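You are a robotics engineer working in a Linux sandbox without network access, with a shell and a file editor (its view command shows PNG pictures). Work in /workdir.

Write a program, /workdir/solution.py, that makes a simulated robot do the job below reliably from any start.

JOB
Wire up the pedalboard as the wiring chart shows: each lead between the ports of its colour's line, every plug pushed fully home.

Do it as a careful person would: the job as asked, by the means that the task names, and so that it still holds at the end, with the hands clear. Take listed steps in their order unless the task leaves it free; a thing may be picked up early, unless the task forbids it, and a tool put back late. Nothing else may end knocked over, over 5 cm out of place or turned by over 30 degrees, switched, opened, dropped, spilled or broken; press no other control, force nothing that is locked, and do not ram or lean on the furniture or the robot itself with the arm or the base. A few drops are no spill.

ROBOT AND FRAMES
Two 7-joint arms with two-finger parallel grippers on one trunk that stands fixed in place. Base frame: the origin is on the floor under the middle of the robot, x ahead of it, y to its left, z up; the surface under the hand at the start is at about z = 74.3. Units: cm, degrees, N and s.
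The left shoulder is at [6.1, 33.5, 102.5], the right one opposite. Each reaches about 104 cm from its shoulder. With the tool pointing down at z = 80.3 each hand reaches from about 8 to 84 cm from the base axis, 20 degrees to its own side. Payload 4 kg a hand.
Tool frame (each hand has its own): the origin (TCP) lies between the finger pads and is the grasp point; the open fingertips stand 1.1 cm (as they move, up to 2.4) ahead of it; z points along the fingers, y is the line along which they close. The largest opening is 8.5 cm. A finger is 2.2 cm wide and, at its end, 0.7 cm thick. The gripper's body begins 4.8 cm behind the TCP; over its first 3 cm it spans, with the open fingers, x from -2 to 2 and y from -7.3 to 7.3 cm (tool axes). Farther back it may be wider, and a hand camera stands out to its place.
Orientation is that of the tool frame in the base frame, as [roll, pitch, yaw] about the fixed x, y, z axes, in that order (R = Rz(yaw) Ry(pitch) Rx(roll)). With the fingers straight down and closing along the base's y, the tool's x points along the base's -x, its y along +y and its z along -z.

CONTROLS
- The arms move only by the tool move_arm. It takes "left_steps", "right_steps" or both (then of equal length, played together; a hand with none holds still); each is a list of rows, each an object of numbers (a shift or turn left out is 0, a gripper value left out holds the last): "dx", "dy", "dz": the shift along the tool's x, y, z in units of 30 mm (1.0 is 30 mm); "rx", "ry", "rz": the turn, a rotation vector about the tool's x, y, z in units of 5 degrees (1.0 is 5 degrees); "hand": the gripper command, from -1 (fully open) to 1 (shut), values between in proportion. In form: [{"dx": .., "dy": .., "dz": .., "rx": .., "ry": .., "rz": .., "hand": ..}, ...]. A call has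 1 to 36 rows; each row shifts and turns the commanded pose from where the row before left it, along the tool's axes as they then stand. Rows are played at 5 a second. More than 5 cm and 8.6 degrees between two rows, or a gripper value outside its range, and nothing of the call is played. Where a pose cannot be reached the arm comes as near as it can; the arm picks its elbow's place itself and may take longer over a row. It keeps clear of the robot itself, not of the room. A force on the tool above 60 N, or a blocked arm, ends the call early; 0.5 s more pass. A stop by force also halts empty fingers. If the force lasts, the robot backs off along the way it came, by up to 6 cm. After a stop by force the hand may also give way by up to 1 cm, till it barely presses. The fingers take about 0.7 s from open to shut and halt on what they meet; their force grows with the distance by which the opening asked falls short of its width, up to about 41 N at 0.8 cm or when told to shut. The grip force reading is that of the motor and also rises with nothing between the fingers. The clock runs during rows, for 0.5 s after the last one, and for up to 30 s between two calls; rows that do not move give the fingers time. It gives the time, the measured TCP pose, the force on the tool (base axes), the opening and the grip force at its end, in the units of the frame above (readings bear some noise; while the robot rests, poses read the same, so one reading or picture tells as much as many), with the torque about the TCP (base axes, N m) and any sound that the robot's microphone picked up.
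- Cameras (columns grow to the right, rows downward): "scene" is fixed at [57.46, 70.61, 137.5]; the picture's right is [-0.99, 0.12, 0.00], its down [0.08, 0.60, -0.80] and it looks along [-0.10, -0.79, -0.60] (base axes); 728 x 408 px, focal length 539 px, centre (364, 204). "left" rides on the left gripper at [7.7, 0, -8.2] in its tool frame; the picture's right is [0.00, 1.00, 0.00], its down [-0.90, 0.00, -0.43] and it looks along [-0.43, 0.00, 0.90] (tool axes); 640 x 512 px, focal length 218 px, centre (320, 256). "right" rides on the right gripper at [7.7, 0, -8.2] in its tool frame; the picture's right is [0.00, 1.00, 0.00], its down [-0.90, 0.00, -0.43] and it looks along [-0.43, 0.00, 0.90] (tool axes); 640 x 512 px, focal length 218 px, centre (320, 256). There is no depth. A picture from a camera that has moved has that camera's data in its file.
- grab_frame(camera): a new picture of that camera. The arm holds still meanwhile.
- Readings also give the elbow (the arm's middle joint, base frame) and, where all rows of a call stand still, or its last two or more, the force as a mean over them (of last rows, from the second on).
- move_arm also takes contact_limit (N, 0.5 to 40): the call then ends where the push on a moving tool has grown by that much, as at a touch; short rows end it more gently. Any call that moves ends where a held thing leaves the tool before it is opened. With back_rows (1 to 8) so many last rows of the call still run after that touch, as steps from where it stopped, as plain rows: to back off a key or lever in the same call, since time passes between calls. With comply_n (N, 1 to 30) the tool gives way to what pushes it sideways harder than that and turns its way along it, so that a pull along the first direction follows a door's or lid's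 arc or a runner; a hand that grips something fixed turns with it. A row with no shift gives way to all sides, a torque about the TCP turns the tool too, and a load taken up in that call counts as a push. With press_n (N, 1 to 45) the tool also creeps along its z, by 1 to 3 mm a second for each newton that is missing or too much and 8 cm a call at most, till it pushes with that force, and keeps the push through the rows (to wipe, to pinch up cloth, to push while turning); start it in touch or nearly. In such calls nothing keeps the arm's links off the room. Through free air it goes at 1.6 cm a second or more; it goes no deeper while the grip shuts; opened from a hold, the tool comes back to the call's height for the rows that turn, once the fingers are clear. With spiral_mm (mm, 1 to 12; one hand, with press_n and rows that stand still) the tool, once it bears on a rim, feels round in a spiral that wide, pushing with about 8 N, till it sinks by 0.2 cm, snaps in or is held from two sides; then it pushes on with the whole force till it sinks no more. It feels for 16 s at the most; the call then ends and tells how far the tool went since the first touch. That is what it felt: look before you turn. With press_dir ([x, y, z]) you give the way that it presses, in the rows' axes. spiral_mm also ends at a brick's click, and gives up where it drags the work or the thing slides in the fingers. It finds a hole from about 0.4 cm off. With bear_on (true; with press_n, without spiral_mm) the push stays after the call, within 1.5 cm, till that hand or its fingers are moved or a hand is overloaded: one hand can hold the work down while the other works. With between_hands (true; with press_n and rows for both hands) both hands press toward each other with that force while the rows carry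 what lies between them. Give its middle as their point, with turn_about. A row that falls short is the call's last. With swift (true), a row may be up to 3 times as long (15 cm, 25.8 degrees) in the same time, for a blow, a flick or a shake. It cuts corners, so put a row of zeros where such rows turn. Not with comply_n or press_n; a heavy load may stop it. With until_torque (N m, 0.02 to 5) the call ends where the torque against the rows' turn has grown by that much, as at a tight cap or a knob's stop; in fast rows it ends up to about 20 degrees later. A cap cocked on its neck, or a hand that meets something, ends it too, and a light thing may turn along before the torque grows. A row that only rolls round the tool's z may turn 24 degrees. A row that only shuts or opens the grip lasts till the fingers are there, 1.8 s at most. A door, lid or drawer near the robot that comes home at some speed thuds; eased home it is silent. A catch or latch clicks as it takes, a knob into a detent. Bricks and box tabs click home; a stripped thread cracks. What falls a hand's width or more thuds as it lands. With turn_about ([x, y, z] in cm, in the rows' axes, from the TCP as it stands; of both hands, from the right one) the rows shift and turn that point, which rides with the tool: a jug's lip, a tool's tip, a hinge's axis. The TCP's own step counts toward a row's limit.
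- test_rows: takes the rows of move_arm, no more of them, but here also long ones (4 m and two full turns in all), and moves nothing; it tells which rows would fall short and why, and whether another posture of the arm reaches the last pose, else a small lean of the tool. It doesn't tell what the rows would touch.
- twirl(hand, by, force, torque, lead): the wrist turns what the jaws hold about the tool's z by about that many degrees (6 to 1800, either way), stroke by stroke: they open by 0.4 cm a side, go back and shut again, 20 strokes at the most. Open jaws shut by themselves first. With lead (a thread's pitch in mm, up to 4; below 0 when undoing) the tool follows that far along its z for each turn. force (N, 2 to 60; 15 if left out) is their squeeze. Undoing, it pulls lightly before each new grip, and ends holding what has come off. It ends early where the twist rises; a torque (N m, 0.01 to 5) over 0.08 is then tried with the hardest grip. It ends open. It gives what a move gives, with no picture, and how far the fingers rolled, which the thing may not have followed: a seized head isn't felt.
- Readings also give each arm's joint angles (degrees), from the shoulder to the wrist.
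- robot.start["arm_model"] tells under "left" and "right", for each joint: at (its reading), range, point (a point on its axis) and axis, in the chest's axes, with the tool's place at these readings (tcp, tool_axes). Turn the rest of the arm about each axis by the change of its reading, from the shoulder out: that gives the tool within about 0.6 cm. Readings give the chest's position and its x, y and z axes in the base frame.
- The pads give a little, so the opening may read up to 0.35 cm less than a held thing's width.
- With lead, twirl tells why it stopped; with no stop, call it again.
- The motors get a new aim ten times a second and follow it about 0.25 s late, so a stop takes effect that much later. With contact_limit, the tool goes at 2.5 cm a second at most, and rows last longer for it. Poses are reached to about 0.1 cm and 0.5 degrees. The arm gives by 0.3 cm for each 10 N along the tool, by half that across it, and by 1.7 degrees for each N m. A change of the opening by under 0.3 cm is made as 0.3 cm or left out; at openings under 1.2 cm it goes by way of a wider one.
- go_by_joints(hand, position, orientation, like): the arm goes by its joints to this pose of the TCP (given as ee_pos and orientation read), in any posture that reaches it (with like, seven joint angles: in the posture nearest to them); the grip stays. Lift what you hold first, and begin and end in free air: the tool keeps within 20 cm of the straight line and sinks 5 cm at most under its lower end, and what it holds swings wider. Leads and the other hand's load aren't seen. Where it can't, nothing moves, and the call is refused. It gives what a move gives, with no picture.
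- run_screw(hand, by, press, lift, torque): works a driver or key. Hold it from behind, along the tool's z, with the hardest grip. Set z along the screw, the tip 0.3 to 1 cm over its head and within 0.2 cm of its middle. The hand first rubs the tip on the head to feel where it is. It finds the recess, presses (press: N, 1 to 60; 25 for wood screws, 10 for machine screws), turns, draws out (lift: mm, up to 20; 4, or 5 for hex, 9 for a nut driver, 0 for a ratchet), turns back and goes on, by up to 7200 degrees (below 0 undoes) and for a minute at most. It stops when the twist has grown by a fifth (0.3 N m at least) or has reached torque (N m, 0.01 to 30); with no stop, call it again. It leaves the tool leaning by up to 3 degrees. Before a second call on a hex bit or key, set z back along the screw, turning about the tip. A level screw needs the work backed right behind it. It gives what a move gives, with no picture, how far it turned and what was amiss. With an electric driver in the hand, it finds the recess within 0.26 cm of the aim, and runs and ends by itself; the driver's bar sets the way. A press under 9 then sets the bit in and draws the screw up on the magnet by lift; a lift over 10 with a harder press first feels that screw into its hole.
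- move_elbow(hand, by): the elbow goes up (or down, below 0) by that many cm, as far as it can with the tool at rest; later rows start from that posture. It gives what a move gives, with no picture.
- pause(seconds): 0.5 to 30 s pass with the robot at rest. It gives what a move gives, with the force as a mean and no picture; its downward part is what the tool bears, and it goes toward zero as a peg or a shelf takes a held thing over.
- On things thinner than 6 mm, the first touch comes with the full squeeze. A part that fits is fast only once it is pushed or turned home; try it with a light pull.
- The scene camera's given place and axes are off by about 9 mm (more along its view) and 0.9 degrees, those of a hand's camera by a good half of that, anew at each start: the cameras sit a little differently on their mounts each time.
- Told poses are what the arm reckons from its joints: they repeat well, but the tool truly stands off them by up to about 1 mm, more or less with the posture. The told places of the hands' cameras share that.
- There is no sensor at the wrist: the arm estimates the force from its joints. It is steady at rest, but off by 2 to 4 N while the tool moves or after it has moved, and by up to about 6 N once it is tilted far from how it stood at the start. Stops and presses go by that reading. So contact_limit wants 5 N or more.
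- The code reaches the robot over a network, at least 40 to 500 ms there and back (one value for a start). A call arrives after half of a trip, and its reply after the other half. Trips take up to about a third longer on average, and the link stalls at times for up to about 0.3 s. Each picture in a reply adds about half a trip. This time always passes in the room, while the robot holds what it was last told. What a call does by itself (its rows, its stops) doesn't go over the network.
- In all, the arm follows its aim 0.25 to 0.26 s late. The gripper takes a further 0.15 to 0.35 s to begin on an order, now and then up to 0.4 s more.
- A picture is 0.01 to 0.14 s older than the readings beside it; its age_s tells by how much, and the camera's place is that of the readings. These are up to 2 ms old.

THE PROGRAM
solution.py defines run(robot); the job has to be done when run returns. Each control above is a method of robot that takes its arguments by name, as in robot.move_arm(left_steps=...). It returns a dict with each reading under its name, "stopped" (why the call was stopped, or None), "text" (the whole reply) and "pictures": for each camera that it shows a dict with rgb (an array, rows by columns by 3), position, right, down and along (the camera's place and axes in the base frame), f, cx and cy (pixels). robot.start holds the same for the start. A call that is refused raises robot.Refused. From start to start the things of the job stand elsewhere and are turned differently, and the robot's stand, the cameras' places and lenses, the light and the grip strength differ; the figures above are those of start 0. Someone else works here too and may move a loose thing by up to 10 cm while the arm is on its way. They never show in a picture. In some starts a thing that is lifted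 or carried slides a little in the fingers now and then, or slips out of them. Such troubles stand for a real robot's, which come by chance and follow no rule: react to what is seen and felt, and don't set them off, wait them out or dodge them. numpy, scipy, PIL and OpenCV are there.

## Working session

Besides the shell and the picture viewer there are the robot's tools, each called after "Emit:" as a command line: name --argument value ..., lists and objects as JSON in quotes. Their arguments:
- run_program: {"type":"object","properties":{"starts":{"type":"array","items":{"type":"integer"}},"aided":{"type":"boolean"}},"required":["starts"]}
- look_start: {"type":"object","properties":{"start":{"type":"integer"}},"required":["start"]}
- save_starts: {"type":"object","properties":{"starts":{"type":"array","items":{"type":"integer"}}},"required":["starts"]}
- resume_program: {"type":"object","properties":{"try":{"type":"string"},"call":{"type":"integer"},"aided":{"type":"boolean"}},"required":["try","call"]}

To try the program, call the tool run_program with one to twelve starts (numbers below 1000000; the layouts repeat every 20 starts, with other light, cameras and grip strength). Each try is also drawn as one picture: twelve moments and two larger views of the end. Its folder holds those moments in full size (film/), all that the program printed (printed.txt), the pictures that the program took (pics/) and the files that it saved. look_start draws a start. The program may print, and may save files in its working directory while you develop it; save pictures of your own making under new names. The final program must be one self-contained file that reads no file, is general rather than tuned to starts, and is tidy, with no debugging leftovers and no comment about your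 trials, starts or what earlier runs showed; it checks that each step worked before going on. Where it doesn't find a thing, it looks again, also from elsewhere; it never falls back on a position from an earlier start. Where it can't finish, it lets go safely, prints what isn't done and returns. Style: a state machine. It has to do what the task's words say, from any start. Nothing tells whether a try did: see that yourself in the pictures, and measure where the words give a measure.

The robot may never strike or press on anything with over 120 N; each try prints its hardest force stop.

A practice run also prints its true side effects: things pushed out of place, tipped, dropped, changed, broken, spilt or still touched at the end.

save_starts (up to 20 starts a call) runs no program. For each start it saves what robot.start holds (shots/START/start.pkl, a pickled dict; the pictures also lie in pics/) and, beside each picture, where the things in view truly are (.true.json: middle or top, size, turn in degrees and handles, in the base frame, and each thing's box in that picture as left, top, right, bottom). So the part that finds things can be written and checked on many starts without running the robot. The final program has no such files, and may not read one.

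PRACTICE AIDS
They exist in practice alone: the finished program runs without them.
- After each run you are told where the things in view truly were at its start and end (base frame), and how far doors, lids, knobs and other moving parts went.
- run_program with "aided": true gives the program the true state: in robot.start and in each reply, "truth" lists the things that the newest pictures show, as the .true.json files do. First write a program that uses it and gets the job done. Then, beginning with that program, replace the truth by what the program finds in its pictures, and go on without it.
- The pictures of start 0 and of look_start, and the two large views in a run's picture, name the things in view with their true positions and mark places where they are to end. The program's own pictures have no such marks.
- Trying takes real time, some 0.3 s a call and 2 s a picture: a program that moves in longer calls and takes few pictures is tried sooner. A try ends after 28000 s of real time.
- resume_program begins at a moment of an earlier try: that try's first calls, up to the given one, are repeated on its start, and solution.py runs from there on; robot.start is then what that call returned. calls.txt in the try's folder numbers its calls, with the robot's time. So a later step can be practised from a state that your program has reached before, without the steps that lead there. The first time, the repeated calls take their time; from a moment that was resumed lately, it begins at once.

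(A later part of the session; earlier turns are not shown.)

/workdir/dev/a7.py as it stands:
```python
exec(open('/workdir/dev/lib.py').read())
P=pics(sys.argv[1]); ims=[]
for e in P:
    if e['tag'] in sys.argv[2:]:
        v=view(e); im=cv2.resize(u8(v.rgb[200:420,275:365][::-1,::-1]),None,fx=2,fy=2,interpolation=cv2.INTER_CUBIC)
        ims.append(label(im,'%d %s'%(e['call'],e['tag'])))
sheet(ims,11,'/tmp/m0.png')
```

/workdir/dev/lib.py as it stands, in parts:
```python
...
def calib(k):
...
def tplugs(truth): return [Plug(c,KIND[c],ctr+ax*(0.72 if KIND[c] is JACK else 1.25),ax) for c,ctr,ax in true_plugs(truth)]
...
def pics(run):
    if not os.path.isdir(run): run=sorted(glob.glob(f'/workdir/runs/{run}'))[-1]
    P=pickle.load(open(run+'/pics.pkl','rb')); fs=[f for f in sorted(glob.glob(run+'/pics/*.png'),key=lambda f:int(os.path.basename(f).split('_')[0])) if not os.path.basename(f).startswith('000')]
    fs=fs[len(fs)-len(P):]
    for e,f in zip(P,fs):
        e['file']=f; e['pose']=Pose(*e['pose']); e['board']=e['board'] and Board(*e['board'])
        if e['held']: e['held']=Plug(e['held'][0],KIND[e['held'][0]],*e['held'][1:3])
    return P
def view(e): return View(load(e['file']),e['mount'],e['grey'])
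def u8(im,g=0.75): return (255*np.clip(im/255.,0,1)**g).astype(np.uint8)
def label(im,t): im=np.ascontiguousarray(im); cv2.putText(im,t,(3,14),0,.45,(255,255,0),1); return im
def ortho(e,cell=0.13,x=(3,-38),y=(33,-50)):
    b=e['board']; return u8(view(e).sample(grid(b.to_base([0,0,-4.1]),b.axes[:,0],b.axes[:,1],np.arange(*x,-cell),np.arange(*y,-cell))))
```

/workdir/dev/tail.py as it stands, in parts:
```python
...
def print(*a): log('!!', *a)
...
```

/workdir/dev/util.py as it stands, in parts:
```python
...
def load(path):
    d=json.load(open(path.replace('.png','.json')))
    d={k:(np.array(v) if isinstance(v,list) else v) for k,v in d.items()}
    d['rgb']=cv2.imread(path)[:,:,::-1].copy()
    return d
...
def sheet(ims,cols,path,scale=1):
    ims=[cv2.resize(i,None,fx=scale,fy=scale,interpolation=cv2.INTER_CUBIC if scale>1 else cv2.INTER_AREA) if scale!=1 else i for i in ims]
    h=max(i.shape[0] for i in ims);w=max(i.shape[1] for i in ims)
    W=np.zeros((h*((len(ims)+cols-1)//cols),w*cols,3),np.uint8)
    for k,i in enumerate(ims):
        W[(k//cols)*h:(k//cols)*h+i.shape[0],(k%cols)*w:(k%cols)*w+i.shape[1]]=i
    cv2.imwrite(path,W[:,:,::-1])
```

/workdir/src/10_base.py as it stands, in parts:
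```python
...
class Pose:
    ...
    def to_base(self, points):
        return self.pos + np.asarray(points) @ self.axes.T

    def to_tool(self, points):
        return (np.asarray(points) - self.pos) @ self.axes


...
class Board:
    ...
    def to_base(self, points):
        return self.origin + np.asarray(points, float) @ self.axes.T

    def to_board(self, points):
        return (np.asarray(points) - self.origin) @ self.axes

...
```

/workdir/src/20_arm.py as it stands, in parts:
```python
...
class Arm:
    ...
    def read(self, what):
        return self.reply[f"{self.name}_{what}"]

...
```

View /workdir/runs/012_start14/film.png

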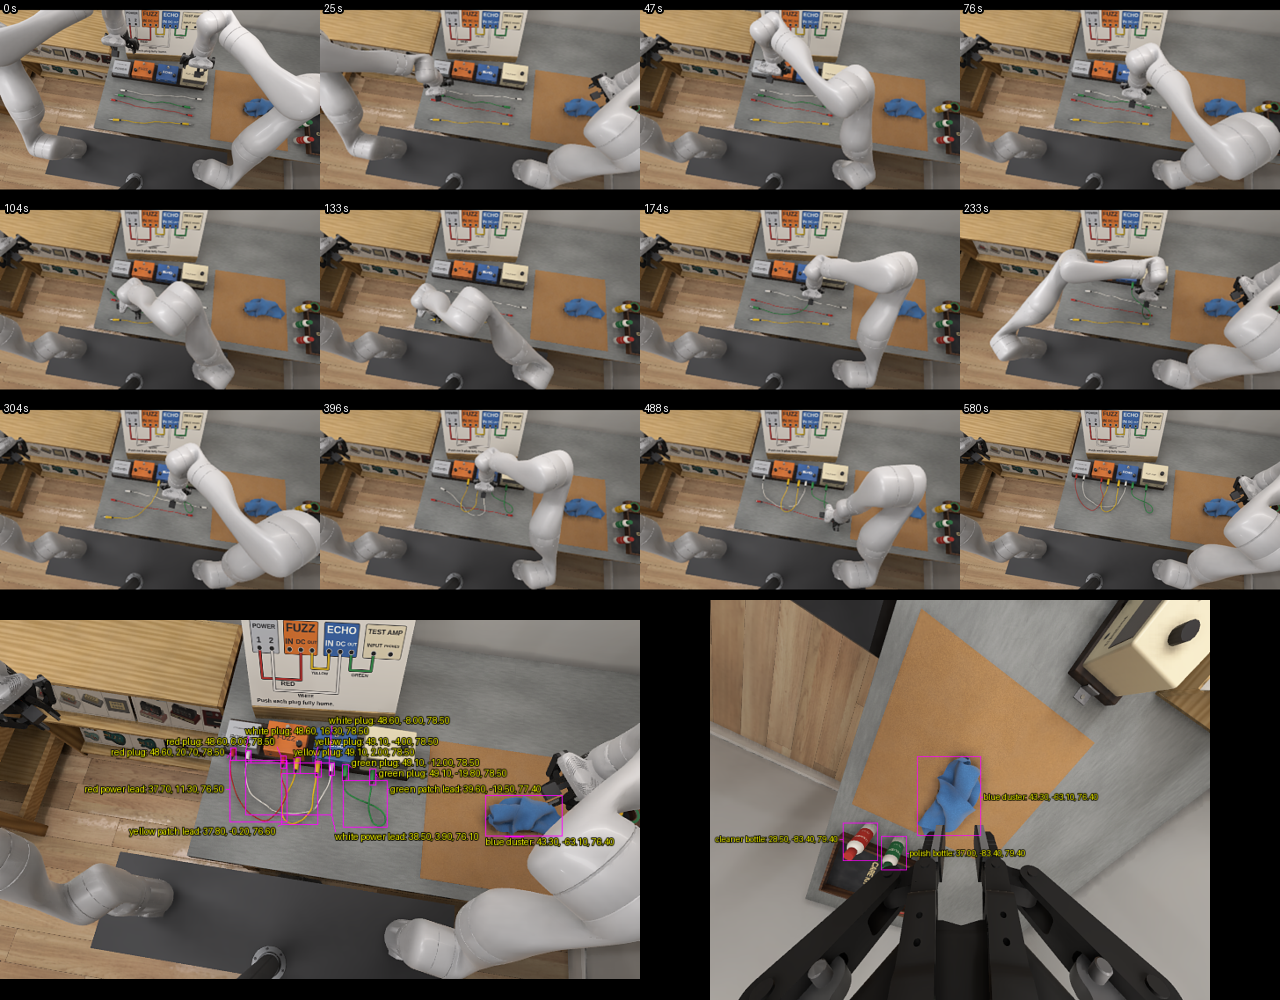

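```bash
cd /workdir && python - <<'E'
exec(open('dev/lib.py').read())
P=pics('012_start4'); S=[e for e in P if e['tag']=='survey']
print([(e['call'],e['hand'][0]) for e in S])
sheet([label(ortho(e,0.17,(3,-36),(42,-42)),'%d'%e['call']) for e in S[:18]],3,'/tmp/m0.png')
E
grep -n -B6 -A8 "fell short" runs/012_start4/log.txt | cut -c1-420
```

```text
[(32, 'r'), (34, 'r'), (49, 'r'), (51, 'r'), (72, 'r'), (74, 'r'), (95, 'r'), (97, 'r'), (118, 'r'), (120, 'r'), (143, 'l'), (145, 'l'), (167, 'r'), (172, 'r'), (174, 'r'), (194, 'r'), (196, 'r'), (204, 'r'), (206, 'r'), (214, 'r'), (216, 'r'), (224, 'r'), (226, 'r'), (234, 'r'), (236, 'r'), (244, 'r'), (246, 'r'), (256, 'l'), (258, 'l'), (273, 'l'), (275, 'l'), (295, 'l'), (297, 'l'), (320, 'l'), (322, 'l'), (330, 'l'), (332, 'l')]
232-    164 r 3  t342 [-1.66  7.01  5.72] h0 l2 r0 F [-1.5 -1.4 -0.5] gap 1.88    
233-    pic 165
234-STATE survey
235-    166 r 7  t345 [-6.16  5.89 19.84] h-5 l1 r1 F [-0.9  0.1  1.9] gap 2.39    
236-    pic 167
237-    168 r 8  t347 [-13.27 -12.09  19.64] h-5 l1 r1 F [-0.1  0.3 -2.2] gap 2.39    
238:!! survey: the right arm was stopped: fell short
239-STATE recover
240-    169 r 1  t348 [-13.26 -12.07  19.63] h-5 l1 r1 F [-0.1  0.2 -2.2] gap 3.08    
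241-    170 r 3  t350 [-13.34 -12.09  23.63] h-5 l1 r1 F [-1.  -0.7  1.5] gap 3.08    
242-STATE survey
243-    171 r 4  t351 [-13.03 -11.98  19.97] h-5 l0 r0 F [0.4 0.9 1.5] gap 2.39    
244-    pic 172
245-    173 r 8  t354 [-6.    6.07 19.93] h-5 l0 r0 F [ 1.3 -0.8 -0.4] gap 2.39    
246-    pic 174
```

View /tmp/m0.png

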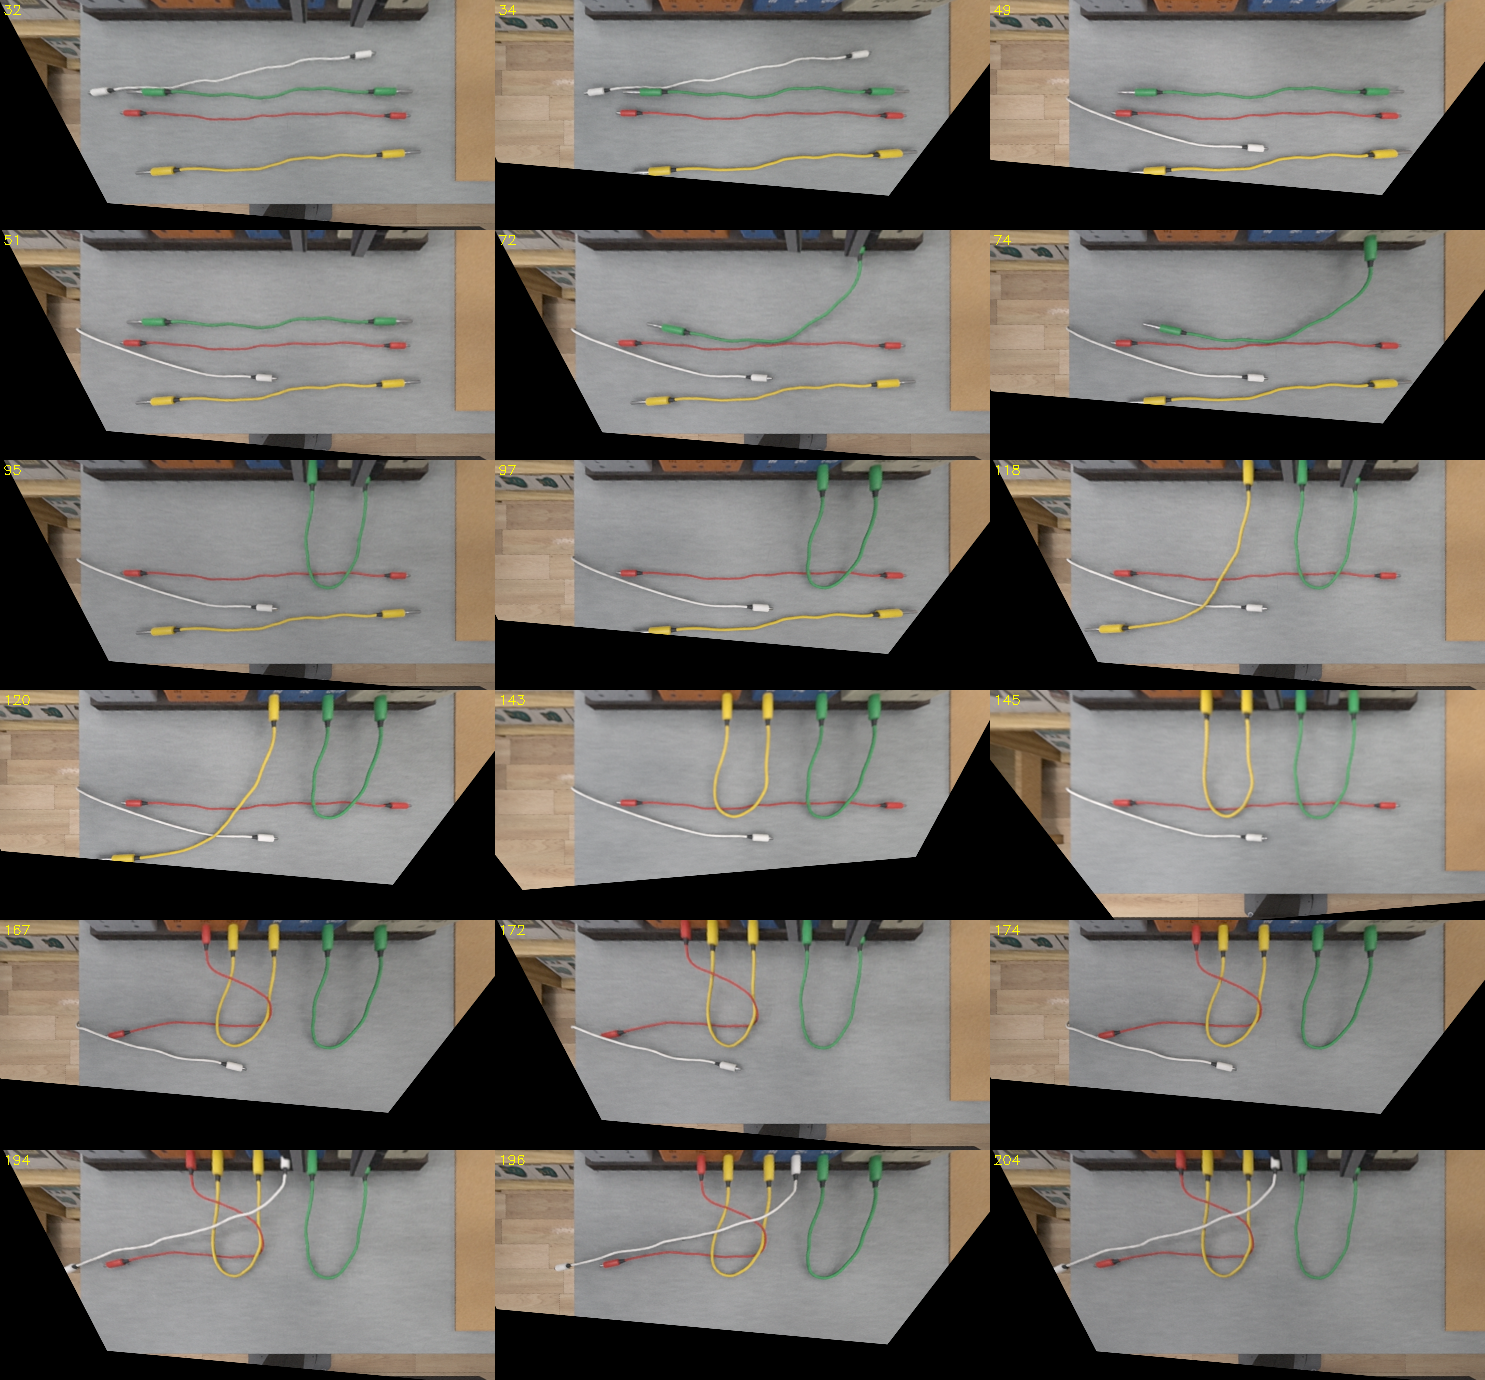

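```bash
cd /workdir && grep -B7 -A4 "missed the port" runs/012_start5/log.txt runs/012_start11/log.txt | cut -c22-230 | grep -v "STATE\|pic "; python dev/a7.py 012_start5 pick line_up insert
```

```text
xt-    110 l 29 {'cont': 9.0} t242 [ -7.11 -11.04   1.72] h0 l-0 r-0 F [-0.6 -2.9  1. ] gap 1.33    
xt-    112 l 1  t244 [ -6.18 -11.07   1.76] h0 l-0 r-0 F [-1.4 -2.7  0. ] gap 1.33    
xt-    113 l 14 {'cont': 8.0} t248 [ -4.32 -11.     1.76] h-0 l-0 r0 F [-5.3  2.7  3.6] gap 1.33    
xt-    114 l 23 {'cont': 24.0} t252 [ -3.27 -11.01   1.64] h0 l-1 r1 F [-2.3  0.7  3.1] gap 1.33  stopped in row 19 (left hand): the force on the tool changed by as much as was asked; the commanded pose now li
xt:!! missed the port ECHO OUT
xt-    116 l 3 {'pres': 15.0, 'spir': 4.0} t269 [ -3.17 -10.87   1.74] h-1 l-2 r-1 F [-1.8  1.8  1.6] gap 1.33  stopped in row 3 (left hand): it sank and bears again, or is held from two sides; the commanded p
xt-    117 l 18 {'cont': 28.0} t274 [ -2.12 -11.01   1.68] h-0 l-0 r1 F [-2.3  0.5  2.7] gap 1.3 snap stopped in row 18 (left hand): the force on the tool changed by as much as was asked; the commanded pose no

xt-    138 r 28 {'cont': 9.0} t324 [-7.01 -2.98  1.68] h0 l-0 r0 F [-0.9 -1.2 -1.3] gap 1.37    
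xt-    140 r 1  t326 [-6.05 -2.98  1.75] h0 l-0 r0 F [-0.9 -2.1 -0.9] gap 1.37    
xt-    141 r 14 {'cont': 8.0} t330 [-4.25 -2.95  1.74] h0 l-0 r0 F [-7.  -1.9  2.3] gap 1.37    
xt-    142 r 23 {'cont': 24.0} t335 [-1.75 -2.93  1.45] h0 l1 r-0 F [-16.7  -5.1  -0.5] gap 1.37    
xt:!! missed the port ECHO IN
xt-    144 r 3 {'pres': 15.0, 'spir': 4.0} t345 [-1.52 -2.99  1.54] h0 l1 r1 F [-2.5  0.4 -0.9] gap 1.33 snap stopped in row 3 (right hand): it sank and bears again, or is held from two sides; the commanded po
xt-    145 r 8 {'cont': 28.0} t348 [-1.42 -2.91  1.56] h0 l1 r-1 F [-15.2  -4.   -1.1] gap 1.33    

txt-    45 r 19 {'cont': 9.0} t86 [ -6.97 -18.78   1.57] h-0 l-0 r-0 F [ 1.5 -1.1  2.1] gap 1.36    
txt-    47 r 1  t88 [ -5.97 -18.77   1.61] h-0 l-0 r0 F [-0.5 -2.6  1.9] gap 1.36    
txt-    48 r 14 {'cont': 8.0} t92 [ -4.26 -18.8    1.64] h-0 l-0 r-0 F [-4.1  0.2  2.3] gap 1.31    
txt-    49 r 23 {'cont': 24.0} t96 [ -3.4  -18.79   1.55] h0 l-1 r-1 F [-0.8 -0.7  2. ] gap 1.31  stopped in row 17 (right hand): the force on the tool changed by as much as was asked; the commanded pose now l
txt:!! missed the port AMP INPUT
txt-    51 r 3 {'pres': 15.0, 'spir': 4.0} t105 [ -3.33 -18.74   1.77] h-0 l-2 r-2 F [ 0.2 -2.2  0.1] gap 1.29  stopped in row 3 (right hand): it sank and bears again, or is held from two sides; the commanded 
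txt-    52 r 19 {'cont': 28.0} t110 [ -2.22 -18.82   1.58] h0 l-1 r-0 F [-2.1 -2.5  1.6] gap 1.29 snap stopped in row 19 (right hand): the force on the tool changed by as much as was asked; the commanded pose 
```

View /tmp/m0.png

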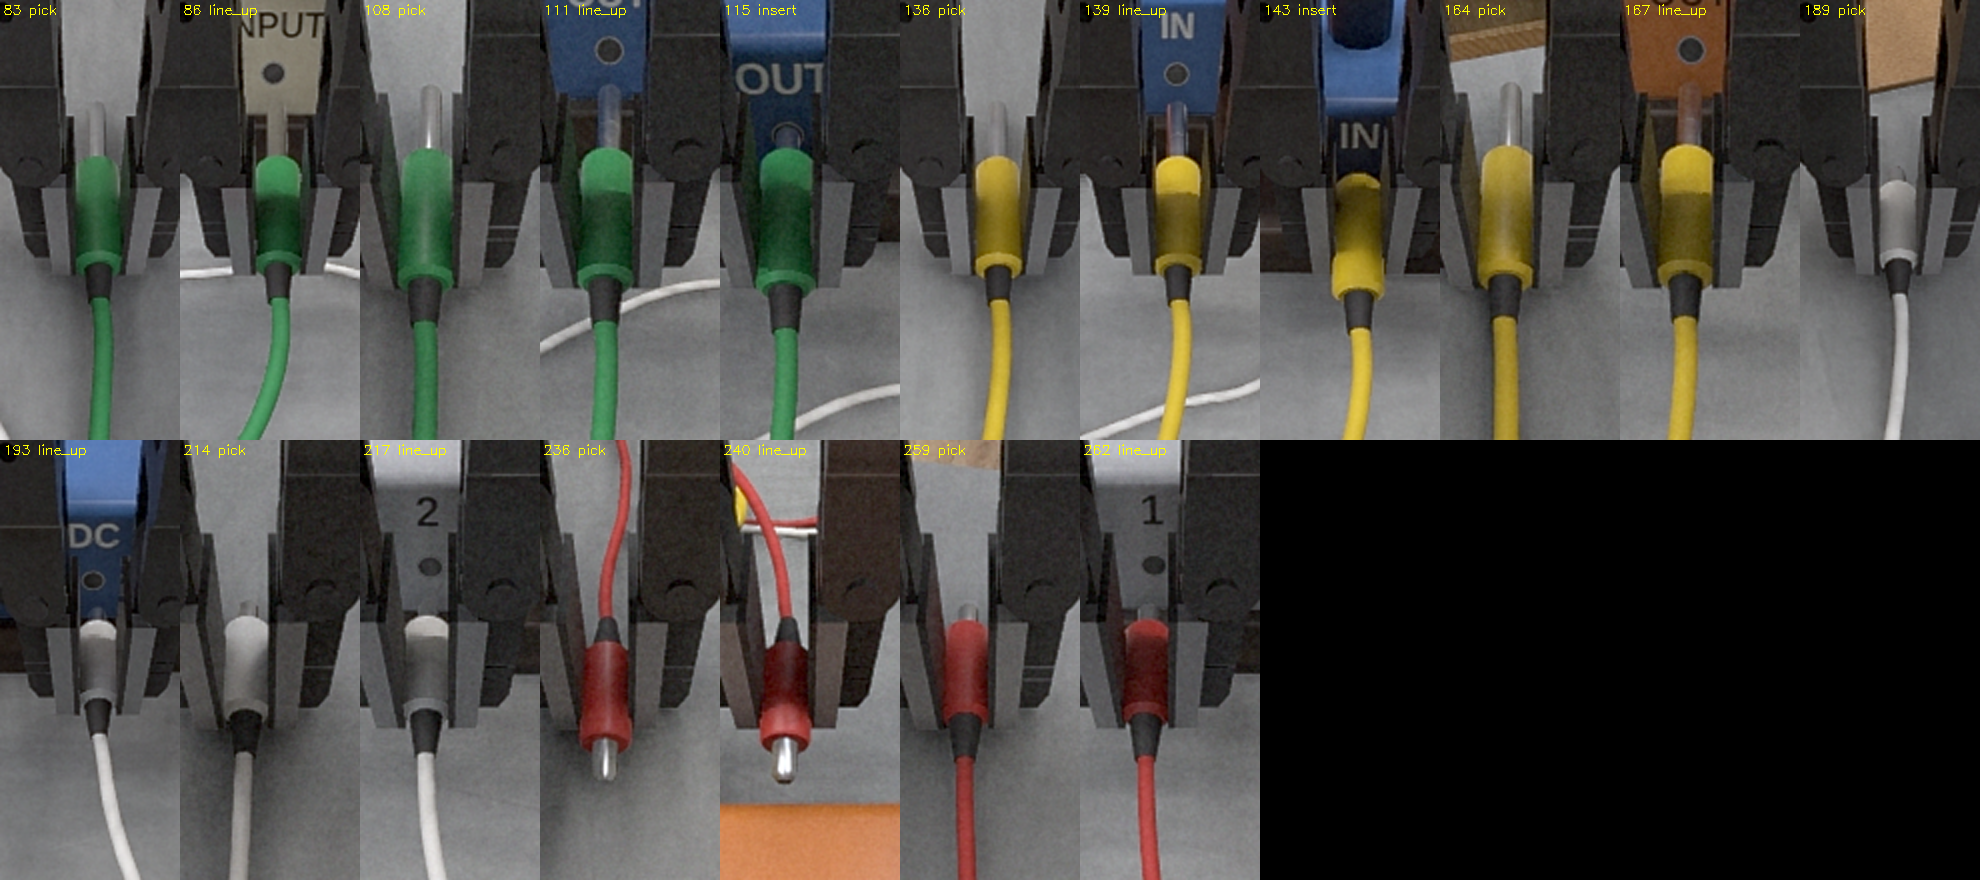

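```bash
cd /workdir && for s in 14 11 5 4; do awk '/PLAN plug/{c=substr($4,1,1); p=$(NF-1)" "$NF} /STATE insert/{i=1;next} /STATE/{i=0} i&&/cont|pres/{sub(/stopped in/,"|");sub(/\(.*/,""); print c,p,$0}' runs/012_start$s/log.txt | sed 's/  */ /g' | cut -c1-150; echo; done; grep -A3 "STATE release" runs/012_start11/log.txt | head -20 | cut -c1-150
```

```text
g ECHO OUT 99 r 14 {'cont': 8.0} t179 [ -4.15 -10.98 1.76] h0 l-0 r0 F [-4.4 1.2 1.5] gap 1.36 
g ECHO OUT 100 r 23 {'cont': 24.0} t184 [ -2.24 -11. 1.75] h0 l0 r-0 F [-2. 0.8 2.3] gap 1.36 snap | row 23 
g AMP INPUT 124 l 14 {'cont': 8.0} t238 [ -4.2 -18.88 1.92] h-0 l-0 r0 F [-4.3 1.7 -0.9] gap 1.32 
g AMP INPUT 125 l 23 {'cont': 24.0} t243 [ -2.28 -18.93 1.78] h-0 l1 r0 F [-22.7 7.2 0.7] gap 1.32 snap 
y ECHO IN 149 r 14 {'cont': 8.0} t292 [-4.15 -3. 1.79] h0 l-0 r-0 F [-5.4 -2.5 2.4] gap 1.36 
y ECHO IN 150 r 23 {'cont': 24.0} t298 [-2.32 -2.97 1.67] h0 l-0 r-0 F [-24.9 -4.9 7.1] gap 1.36 snap 
y FUZZ OUT 172 r 14 {'cont': 8.0} t341 [-4.3 2.97 1.8 ] h-180 l0 r-0 F [-5.9 0.2 1.1] gap 1.36 
y FUZZ OUT 173 r 23 {'cont': 24.0} t346 [-2.51 3.01 1.74] h-180 l-0 r1 F [-3. -0.7 1.5] gap 1.36 snap | row 23 
w ECHO DC 195 r 22 {'cont': 24.0} t402 [-1.5 -6.99 1.78] h0 l0 r-1 F [ 0.1 -0.4 0.6] gap 1.12 snap | row 22 
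w POWER 2 217 r 22 {'cont': 24.0} t437 [-1.53 17.3 1.79] h0 l0 r-1 F [-1.6 -0.3 2. ] gap 1.16 snap | row 22 
r FUZZ DC 256 r 22 {'cont': 24.0} t520 [-1.56 7. 1.75] h0 l1 r-0 F [-0.1 0.3 0.5] gap 1.12 snap | row 22 
r POWER 1 280 l 22 {'cont': 24.0} t563 [-1.42 21.64 1.83] h-0 l0 r0 F [-2.9 0.2 0. ] gap 1.08 snap | row 22 

g AMP INPUT 48 r 14 {'cont': 8.0} t92 [ -4.26 -18.8 1.64] h-0 l-0 r-0 F [-4.1 0.2 2.3] gap 1.31 
g AMP INPUT 49 r 23 {'cont': 24.0} t96 [ -3.4 -18.79 1.55] h0 l-1 r-1 F [-0.8 -0.7 2. ] gap 1.31 | row 17 
g AMP INPUT 51 r 3 {'pres': 15.0, 'spir': 4.0} t105 [ -3.33 -18.74 1.77] h-0 l-2 r-2 F [ 0.2 -2.2 0.1] gap 1.29 | row 3 
g AMP INPUT 52 r 19 {'cont': 28.0} t110 [ -2.22 -18.82 1.58] h0 l-1 r-0 F [-2.1 -2.5 1.6] gap 1.29 snap | row 19 
g ECHO OUT 93 l 14 {'cont': 8.0} t194 [ -4.18 -11.04 1.78] h0 l-0 r-0 F [-3.4 1.5 1.2] gap 1.36 
g ECHO OUT 94 l 23 {'cont': 24.0} t200 [ -2.21 -11.07 1.7 ] h-0 l0 r0 F [-24.2 6.6 3.1] gap 1.36 snap 
y ECHO IN 118 r 14 {'cont': 8.0} t254 [-4.29 -3.01 1.71] h-0 l-0 r-0 F [-6. 0. 3.2] gap 1.29 
y ECHO IN 119 r 23 {'cont': 24.0} t259 [-2.35 -2.98 1.59] h0 l0 r-1 F [-23.5 -5.3 7. ] gap 1.29 snap 
y FUZZ OUT 143 l 14 {'cont': 8.0} t311 [-4.34 2.98 1.76] h0 l-0 r-0 F [-4.2 0.5 -1.1] gap 1.29 
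y FUZZ OUT 144 l 23 {'cont': 24.0} t317 [-2.38 2.96 1.64] h-0 l0 r0 F [-25.1 4.8 3.6] gap 1.29 snap 
w ECHO DC 168 r 22 {'cont': 24.0} t380 [-1.12 -6.98 1.64] h-0 l-0 r-1 F [-0.1 0.2 2.6] gap 1.15 snap | row 22 
w POWER 2 192 l 22 {'cont': 24.0} t425 [-1.17 17.28 1.64] h-0 l-0 r0 F [-21. 1.7 6. ] gap 1.15 snap 
r FUZZ DC 216 r 22 {'cont': 24.0} t489 [-1.42 6.73 1.69] h0 l0 r8 F [2. 1.5 3.1] gap 1.13 snap | row 22 
r POWER 1 257 l 22 {'cont': 24.0} t571 [-1.33 21.69 1.67] h-0 l-0 r0 F [-0.2 -0.1 -0.8] gap 1.13 snap | row 22 

g AMP INPUT 88 r 14 {'cont': 8.0} t188 [ -4.25 -18.77 1.79] h0 l-0 r0 F [-8.4 0. 0.3] gap 1.37 
g AMP INPUT 89 r 23 {'cont': 24.0} t194 [ -1.73 -18.76 1.47] h0 l1 r-0 F [-22.9 -3.1 2.8] gap 1.33 snap 
g ECHO OUT 113 l 14 {'cont': 8.0} t248 [ -4.32 -11. 1.76] h-0 l-0 r0 F [-5.3 2.7 3.6] gap 1.33 
g ECHO OUT 114 l 23 {'cont': 24.0} t252 [ -3.27 -11.01 1.64] h0 l-1 r1 F [-2.3 0.7 3.1] gap 1.33 | row 19 
g ECHO OUT 116 l 3 {'pres': 15.0, 'spir': 4.0} t269 [ -3.17 -10.87 1.74] h-1 l-2 r-1 F [-1.8 1.8 1.6] gap 1.33 | row 3 
g ECHO OUT 117 l 18 {'cont': 28.0} t274 [ -2.12 -11.01 1.68] h-0 l-0 r1 F [-2.3 0.5 2.7] gap 1.3 snap | row 18 
y ECHO IN 141 r 14 {'cont': 8.0} t330 [-4.25 -2.95 1.74] h0 l-0 r0 F [-7. -1.9 2.3] gap 1.37 
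y ECHO IN 142 r 23 {'cont': 24.0} t335 [-1.75 -2.93 1.45] h0 l1 r-0 F [-16.7 -5.1 -0.5] gap 1.37 
y ECHO IN 144 r 3 {'pres': 15.0, 'spir': 4.0} t345 [-1.52 -2.99 1.54] h0 l1 r1 F [-2.5 0.4 -0.9] gap 1.33 snap | row 3 
y ECHO IN 145 r 8 {'cont': 28.0} t348 [-1.42 -2.91 1.56] h0 l1 r-1 F [-15.2 -4. -1.1] gap 1.33 
y FUZZ OUT 169 l 14 {'cont': 8.0} t400 [-4.29 3.01 1.78] h0 l-0 r0 F [-5.3 0.1 3.2] gap 1.33 
y FUZZ OUT 170 l 23 {'cont': 24.0} t406 [-2.11 3.01 1.6 ] h0 l-0 r1 F [-22.5 3.1 6.1] gap 1.3 snap 
w ECHO DC 195 r 22 {'cont': 24.0} t471 [-1.51 -6.93 1.83] h0 l-0 r-0 F [-4.2 0.2 -1.4] gap 1.15 snap | row 20 
w POWER 2 219 l 22 {'cont': 24.0} t520 [-1.37 17.31 1.81] h0 l-0 r0 F [-1. -1.2 -0.1] gap 1.15 snap | row 22 
r FUZZ DC 242 l 22 {'cont': 24.0} t584 [-1.06 7.01 1.73] h180 l0 r-0 F [-23.9 1.5 3.5] gap 1.15 snap 
r POWER 1 264 l 22 {'cont': 24.0} t634 [-1.34 21.74 1.85] h0 l-0 r-0 F [-2.5 -0.2 2.2] gap 1.15 snap | row 21 

g AMP INPUT 65 r 14 {'cont': 8.0} t116 [ -4.24 -18.8 1.83] h0 l-0 r0 F [-6.2 1.1 1.6] gap 1.36 
g AMP INPUT 66 r 23 {'cont': 24.0} t122 [ -2.4 -18.8 1.76] h0 l-0 r0 F [-0.9 -2.3 1.5] gap 1.36 snap | row 23 
g ECHO OUT 88 r 14 {'cont': 8.0} t166 [ -4.23 -10.99 1.72] h0 l-0 r0 F [-6.3 -1.3 -2.2] gap 1.32 
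g ECHO OUT 89 r 23 {'cont': 24.0} t172 [ -2.42 -10.96 1.74] h0 l-0 r-0 F [-3.2 -2.6 0.3] gap 1.32 snap | row 23 
y ECHO IN 111 r 14 {'cont': 8.0} t217 [-4.18 -2.99 1.73] h0 l-0 r0 F [-7. -0.4 -1.9] gap 1.27 
y ECHO IN 112 r 23 {'cont': 24.0} t223 [-2.32 -2.99 1.71] h0 l-0 r-1 F [-1.9 1.8 0. ] gap 1.27 snap | row 23 
y FUZZ OUT 136 l 14 {'cont': 8.0} t272 [-4.21 2.93 1.79] h0 l-0 r-0 F [-6.6 1.3 3.3] gap 1.36 
y FUZZ OUT 137 l 23 {'cont': 24.0} t278 [-2.38 2.95 1.72] h0 l1 r-0 F [-1.7 1.7 1.3] gap 1.36 snap | row 23 
r FUZZ DC 161 r 22 {'cont': 24.0} t338 [-1.65 7.03 1.84] h0 l1 r-0 F [-1.9 0.3 4.6] gap 1.16 snap | row 21 
w ECHO DC 188 r 22 {'cont': 24.0} t392 [-1.68 -6.99 1.87] h0 l-0 r-0 F [-1. 0.9 -0.1] gap 1.16 snap | row 21 
r POWER 1 289 l 22 {'cont': 24.0} t558 [-1.55 21.66 1.86] h-0 l-0 r0 F [-3. 3.4 1.2] gap 1.16 snap | row 21 
w POWER 2 311 l 22 {'cont': 24.0} t607 [-2.32 17.32 1.2 ] h0 l-1 r1 F [-2.9 1.6 2.1] gap 1.12 | row 15 
w POWER 2 313 l 3 {'pres': 15.0, 'spir': 4.0} t624 [-2.27 17.3 1.51] h-0 l-1 r-4 F [-7.3 0.1 2.4] gap 1.12 
w POWER 2 314 l 19 {'cont': 28.0} t628 [-2.17 17.18 1.14] h-0 l-1 r1 F [-2.8 1.9 0.8] gap 1.12 | row 15 

STATE release
    53 r 1  t111 [ -2.22 -18.82   1.58] h0 l-1 r-0 F [-1.5 -2.4  1.8] gap 1.29    
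    54 r 1  t112 [ -2.23 -18.82   1.58] h0 l-1 r-0 F [-1.9 -2.5  1.6] gap 1.96    
    55 r 3  t114 [ -2.12 -18.76   5.52] h0 l-1 r-0 F [ 1.3 -0.6  1.1] gap 1.96    
--
STATE release
    95 l 1  t201 [ -2.21 -11.07   1.7 ] h-0 l0 r0 F [-24.1   6.6   2.9] gap 1.36    
    96 l 1  t203 [ -2.21 -11.06   1.7 ] h-0 l0 r0 F [-0.7  0.3 -0.8] gap 2.07    
    97 l 3  t204 [ -0.83 -11.     5.85] h-0 l2 r0 F [-1.4  1.2  0.4] gap 2.07    
--
STATE release
    120 r 1  t260 [-2.34 -2.98  1.58] h0 l0 r-1 F [-23.4  -5.3   7. ] gap 1.29    
    121 r 1  t262 [-2.34 -3.01  1.58] h0 l0 r-1 F [1.7 0.7 1.7] gap 1.96    
    122 r 3  t264 [-0.83 -3.1   5.77] h0 l2 r0 F [1.9 0.5 2.9] gap 1.96    
--
STATE release
    145 l 1  t318 [-2.38  2.96  1.64] h-0 l0 r0 F [-25.1   4.8   3.4] gap 1.29    
    146 l 1  t320 [-2.38  2.96  1.65] h-0 l0 r0 F [-0.6  0.1  0.7] gap 1.96    
    147 l 3  t321 [-1.02  2.92  5.92] h-0 l2 r-0 F [0.1 1.  0. ] gap 1.96    
--
```

```bash
cd /workdir && python - <<'E'
exec(open('dev/lib.py').read())
ims=[]
for k in (0,5,9,14):
    b,D=calib(k)
    for e in D:
        if e['tag']=='chart': ims.append(label(u8(e['view'].rgb[:330,80:560],1.0),'%d %s'%(k,e['hand'])))
    print(k,[ (b.to_board(t['centre']),t.get('size'),t.get('turn'),t.keys()) for e in D if e.get('truth') for t in e['truth'] if 'chart' in t['name']][:1])
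sheet(ims,4,'/tmp/m0.png')
import json
for k in range(20):
    T=[t for f in glob.glob(f'shots/{k}/pics/*.true.json') for t in json.load(open(f)) if isinstance(t,dict) and 'chart' in t.get('name','')]
    print(k,[(np.round(t['centre'],1),{a:b for a,b in t.items() if a in('turn','size','turned')}) for t in T][:1])
E
```

```text
0 [(array([31.53,  1.68, 12.59]), [42.0, 18.0, 34.1], None, dict_keys(['name', 'centre', 'size', 'yaw', 'tilt', 'foot_top_z']))]
5 [(array([ 29.55, -12.88,  12.59]), [42.0, 18.0, 34.1], None, dict_keys(['name', 'centre', 'size', 'yaw', 'tilt', 'foot_top_z']))]
9 [(array([26.83,  1.44, 12.55]), [42.0, 18.0, 34.1], None, dict_keys(['name', 'centre', 'size', 'yaw', 'tilt', 'foot_top_z']))]
14 [(array([24.07, -1.13, 12.64]), [42.0, 18.0, 34.1], None, dict_keys(['name', 'centre', 'size', 'yaw', 'tilt', 'foot_top_z']))]
0 []
1 []
2 []
3 []
4 []
5 []
6 []
7 []
8 []
9 []
10 []
11 []
12 []
13 []
14 []
15 []
16 []
17 []
18 []
19 []
```

View /tmp/m0.png

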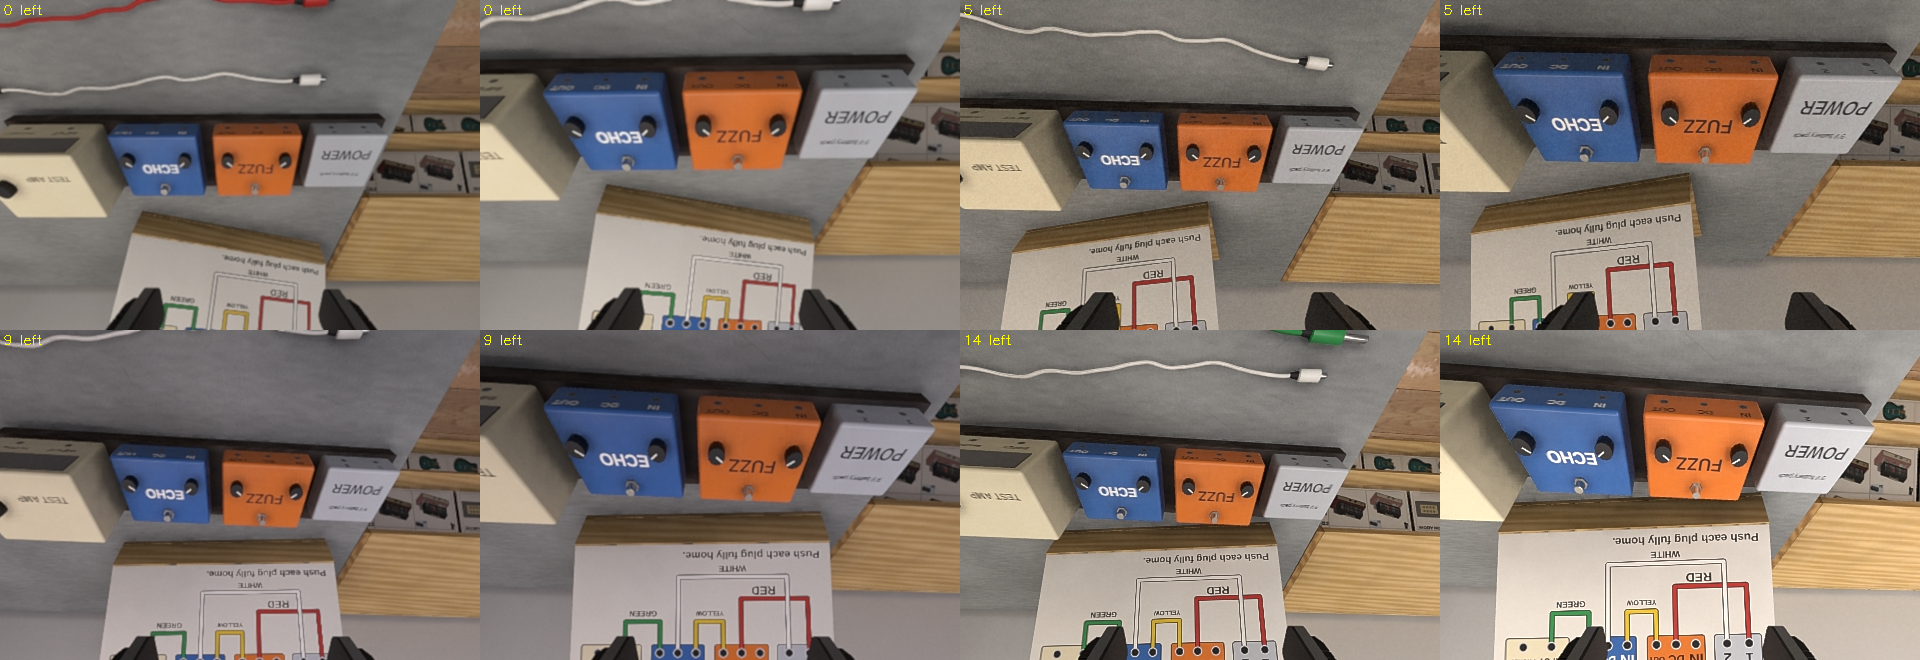

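```bash
cd /workdir && cat > dev/a11.py <<'E'
exec(open('/workdir/dev/lib.py').read())
# in-hand truth vs belief
def inhand(e):
    h=e['held']; T=[t for t in tplugs(e['truth'] or []) if t.colour==h.colour]
    if not T: return None
    t=min(T,key=lambda t:np.linalg.norm(t.front-e['pose'].to_base(h.front)))
    f=e['pose'].to_tool(t.front); a=t.axis@e['pose'].axes
    return np.array([(f-h.front)@h.axis,f[1],(f-h.front)[2],np.degrees(np.arcsin(-a[2]))])
if __name__=='__main__':
  for r in sys.argv[1:]:
    for d in sorted(glob.glob(f'/workdir/runs/{r}')):
        out=[]
        for e in pics(d):
            if e['tag']=='pick': out.append('\n  %d %s'%(e['call'],e['held'].colour[0]))
            if e['tag'] in('pick','line_up','insert') and e['held']: out.append(' %s%s'%(e['tag'][0],inhand(e)))
        print(d[-12:],''.join(out))
E
python dev/a11.py '012*'
```

```text
/012_start11 
  43 g p[0.01 0.06 0.02 1.65] l[-0.03 -0.03  0.05  1.55] i[-0.07 -0.12 -0.01  2.55]
  88 g p[-0.04  0.03  0.02  1.33] l[-0.11 -0.1   0.15 -0.1 ]
  113 y p[ 0.01 -0.01  0.02  1.44] l[-0.03 -0.09  0.09  0.  ]
  138 y p[-0.07  0.02  0.04  0.  ] l[-0.06 -0.04  0.   -0.1 ]
  163 w p[ 0.09  0.06 -0.02  2.6 ] l[ 0.09 -0.11  0.11  0.2 ]
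  187 w p[-0.04 -0.03  0.04 -0.1 ] l[ 0.07 -0.16  0.03  0.2 ]
  211 r p[ 0.02  0.01  0.04 -0.  ] l[ -0.23   0.58   0.22 -10.03]
  252 r p[ 0.06  0.03  0.04 -0.  ] l[ 0.08 -0.09  0.02 -0.  ]
/012_start14 
  94 g p[-0.    0.05 -0.05  1.52] l[-0.09 -0.04  0.04 -0.1 ]
  119 g p[ 0.01  0.13 -0.05  1.44] l[-0.89 -0.63 -0.04  0.82]
  144 y p[ 0.02 -0.04  0.07 -0.1 ] l[ 0.03 -0.    0.08 -1.35]
  167 y p[ 0.07  0.03  0.09 -1.54] l[ 0.11 -0.06  0.   -0.3 ]
  190 w p[ 0.06  0.09 -0.03  0.1 ] l[ 0.03  0.01 -0.11  0.1 ]
  212 w p[ 0.02  0.02 -0.03 -0.01] l[ 0.08  0.02 -0.14  2.6 ]
  251 r p[ 0.04  0.04 -0.03 -0.2 ] l[ 0.01 -0.01 -0.06  0.1 ]
  275 r p[-0.    0.05 -0.03 -0.1 ] l[-0.09  0.03 -0.05 -0.3 ]
s/012_start4 
  60 g p[ 0.07  0.07  0.07 -0.3 ] l[ 0.07  0.    0.03 -0.2 ]
  83 g p[-0.01 -0.12 -0.03  0.1 ] l[-0.    0.06 -0.01 -0.11]
  106 y p[-0.04  0.08 -0.05  1.54] l[ 0.07  0.01 -0.05 -0.  ]
  131 y p[ 0.03 -0.03  0.07 -0.  ] l[-0.   -0.01  0.08  0.2 ]
  156 r p[ 0.12  0.1  -0.03  0.  ] l[-0.26  0.92 -0.02  0.94]
  183 w p[ 0.01  0.14 -0.03 -0.  ] l[ 0.12  0.02  0.02 -0.  ]
  284 r p[ 0.09 -0.03 -0.03 -0.3 ] l[ 0.12  0.04 -0.02  0.2 ]
  306 w p[  0.05  -0.07   1.4  -15.74] l[  0.09   0.07   1.53 -18.43] i[  0.02   0.03   1.5  -17.63]
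s/012_start5 
  83 g p[0.01 0.03 0.03 0.1 ] l[-0.01 -0.01  0.04  0.1 ]
  108 g p[-0.01 -0.02 -0.07  0.1 ] l[-0.01  0.   -0.02  0.2 ] i[-0.22  0.05 -0.14  1.2 ]
  136 y p[-0.07 -0.06 -0.09  1.65] l[ 0.03  0.04 -0.15  1.65] i[-0.95 -0.   -0.36  0.95]
  164 y p[-0.01 -0.07 -0.07  0.1 ] l[-0.07  0.02 -0.09  0.3 ]
  189 w p[ 0.08  0.03 -0.07 -0.1 ] l[ 0.06  0.01 -0.1   0.  ]
  214 w p[ 0.05 -0.1  -0.07 -0.1 ] l[ 0.09  0.06  0.01 -0.1 ]
  236 r p[ 0.   -0.08 -0.13  2.71] l[ 0.08 -0.02 -0.05  0.1 ]
  259 r p[ 0.02 -0.01 -0.07 -0.2 ] l[-0.02  0.06  0.1  -2.53]
```

```bash
cd /workdir && grep -A8 "pic 119$" runs/012_start14/log.txt | cut -c1-170; grep -A8 "pic 211$" runs/012_start11/log.txt | cut -c1-170; grep -A8 "pic 156$" runs/012_start4/log.txt | cut -c1-170; python - <<'E'
exec(open('dev/lib.py').read())
ims=[]
for r,c in (('012_start14',119),('012_start11',211),('012_start4',156)):
    P=pics(r); i=[k for k,e in enumerate(P) if e['call']==c][0]
    for e in P[i:i+2]:
        v=view(e); ims.append(label(cv2.resize(u8(v.rgb[130:420,235:405][::-1,::-1]),None,fx=1.8,fy=1.8,interpolation=cv2.INTER_CUBIC),'%d %s'%(e['call'],e['tag'])))
        print([(t['name'],e['pose'].to_tool(t['centre'])) for t in e['truth'] if t['name']==e['held'].colour+' plug'])
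sheet(ims,6,'/tmp/m0.png')
E
```

```text
    pic 119
STATE carry
    120 l 2 {'cont': 9.0} t215 [-18.89  17.82   1.51] h96 l0 r0 F [ 0.   0.9 -1.2] gap 1.36    
    121 l 33 {'cont': 9.0} t233 [ -6.99 -18.79   1.88] h0 l-0 r0 F [ 0.7 -0.5  2. ] gap 1.32    
STATE line_up
    pic 122
STATE insert
    123 l 1  t234 [ -6.02 -18.77   1.96] h0 l-0 r0 F [-1.1  0.   0.1] gap 1.32    
    124 l 14 {'cont': 8.0} t238 [ -4.2  -18.88   1.92] h-0 l-0 r0 F [-4.3  1.7 -0.9] gap 1.32    
    pic 211
STATE carry
    212 r 2 {'cont': 9.0} t460 [-19.06 -24.31   1.53] h-92 l-0 r-0 F [ 0.9 -1.9  0.7] gap 1.13    
    213 r 34 {'cont': 9.0} t483 [-3.9   6.75  1.81] h0 l0 r8 F [1.6 0.5 3.8] gap 1.13    
STATE line_up
    pic 214
STATE insert
    215 r 1  t484 [-2.94  6.7   1.77] h0 l-0 r8 F [ 0.6 -0.1  1.1] gap 1.13    
    216 r 22 {'cont': 24.0} t489 [-1.42  6.73  1.69] h0 l0 r8 F [2.  1.5 3.1] gap 1.13 snap stopped in row 22 (right hand): the force on the tool changed by as much as wa
    pic 156
STATE carry
    157 r 2 {'cont': 9.0} t309 [-16.7  -25.03   1.45] h-90 l-0 r-0 F [-2.7  1.6 -1.1] gap 1.16    
    158 r 36 {'cont': 9.0} t332 [-3.98  6.98  1.68] h0 l-0 r0 F [ 0.   0.8 -1.3] gap 1.16    
STATE line_up
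    pic 159
STATE insert
    160 r 1  t333 [-2.96  7.02  1.8 ] h0 l-0 r0 F [ 0.  -0.3 -0.2] gap 1.16    
    161 r 22 {'cont': 24.0} t338 [-1.65  7.03  1.84] h0 l1 r-0 F [-1.9  0.3  4.6] gap 1.16 snap stopped in row 21 (right hand): the force on the tool changed by as much a
[('green plug', array([-1.77,  0.13,  1.79])), ('green plug', array([ 30.54, -15.17,  -2.12]))]
[('green plug', array([-1.67,  0.09,  1.8 ])), ('green plug', array([-6.37,  7.79,  1.9 ]))]
[('red plug', array([44.39,  0.64,  1.84])), ('red plug', array([-0.36,  0.02,  1.84]))]
[('red plug', array([12.43, 18.08,  8.34])), ('red plug', array([-0.35, -0.12,  1.8 ]))]
[('red plug', array([44.34,  0.36,  1.87])), ('red plug', array([-0.46,  0.1 ,  1.87]))]
[('red plug', array([12.46, 15.11,  5.62])), ('red plug', array([-0.5 , -0.01,  1.9 ]))]
```

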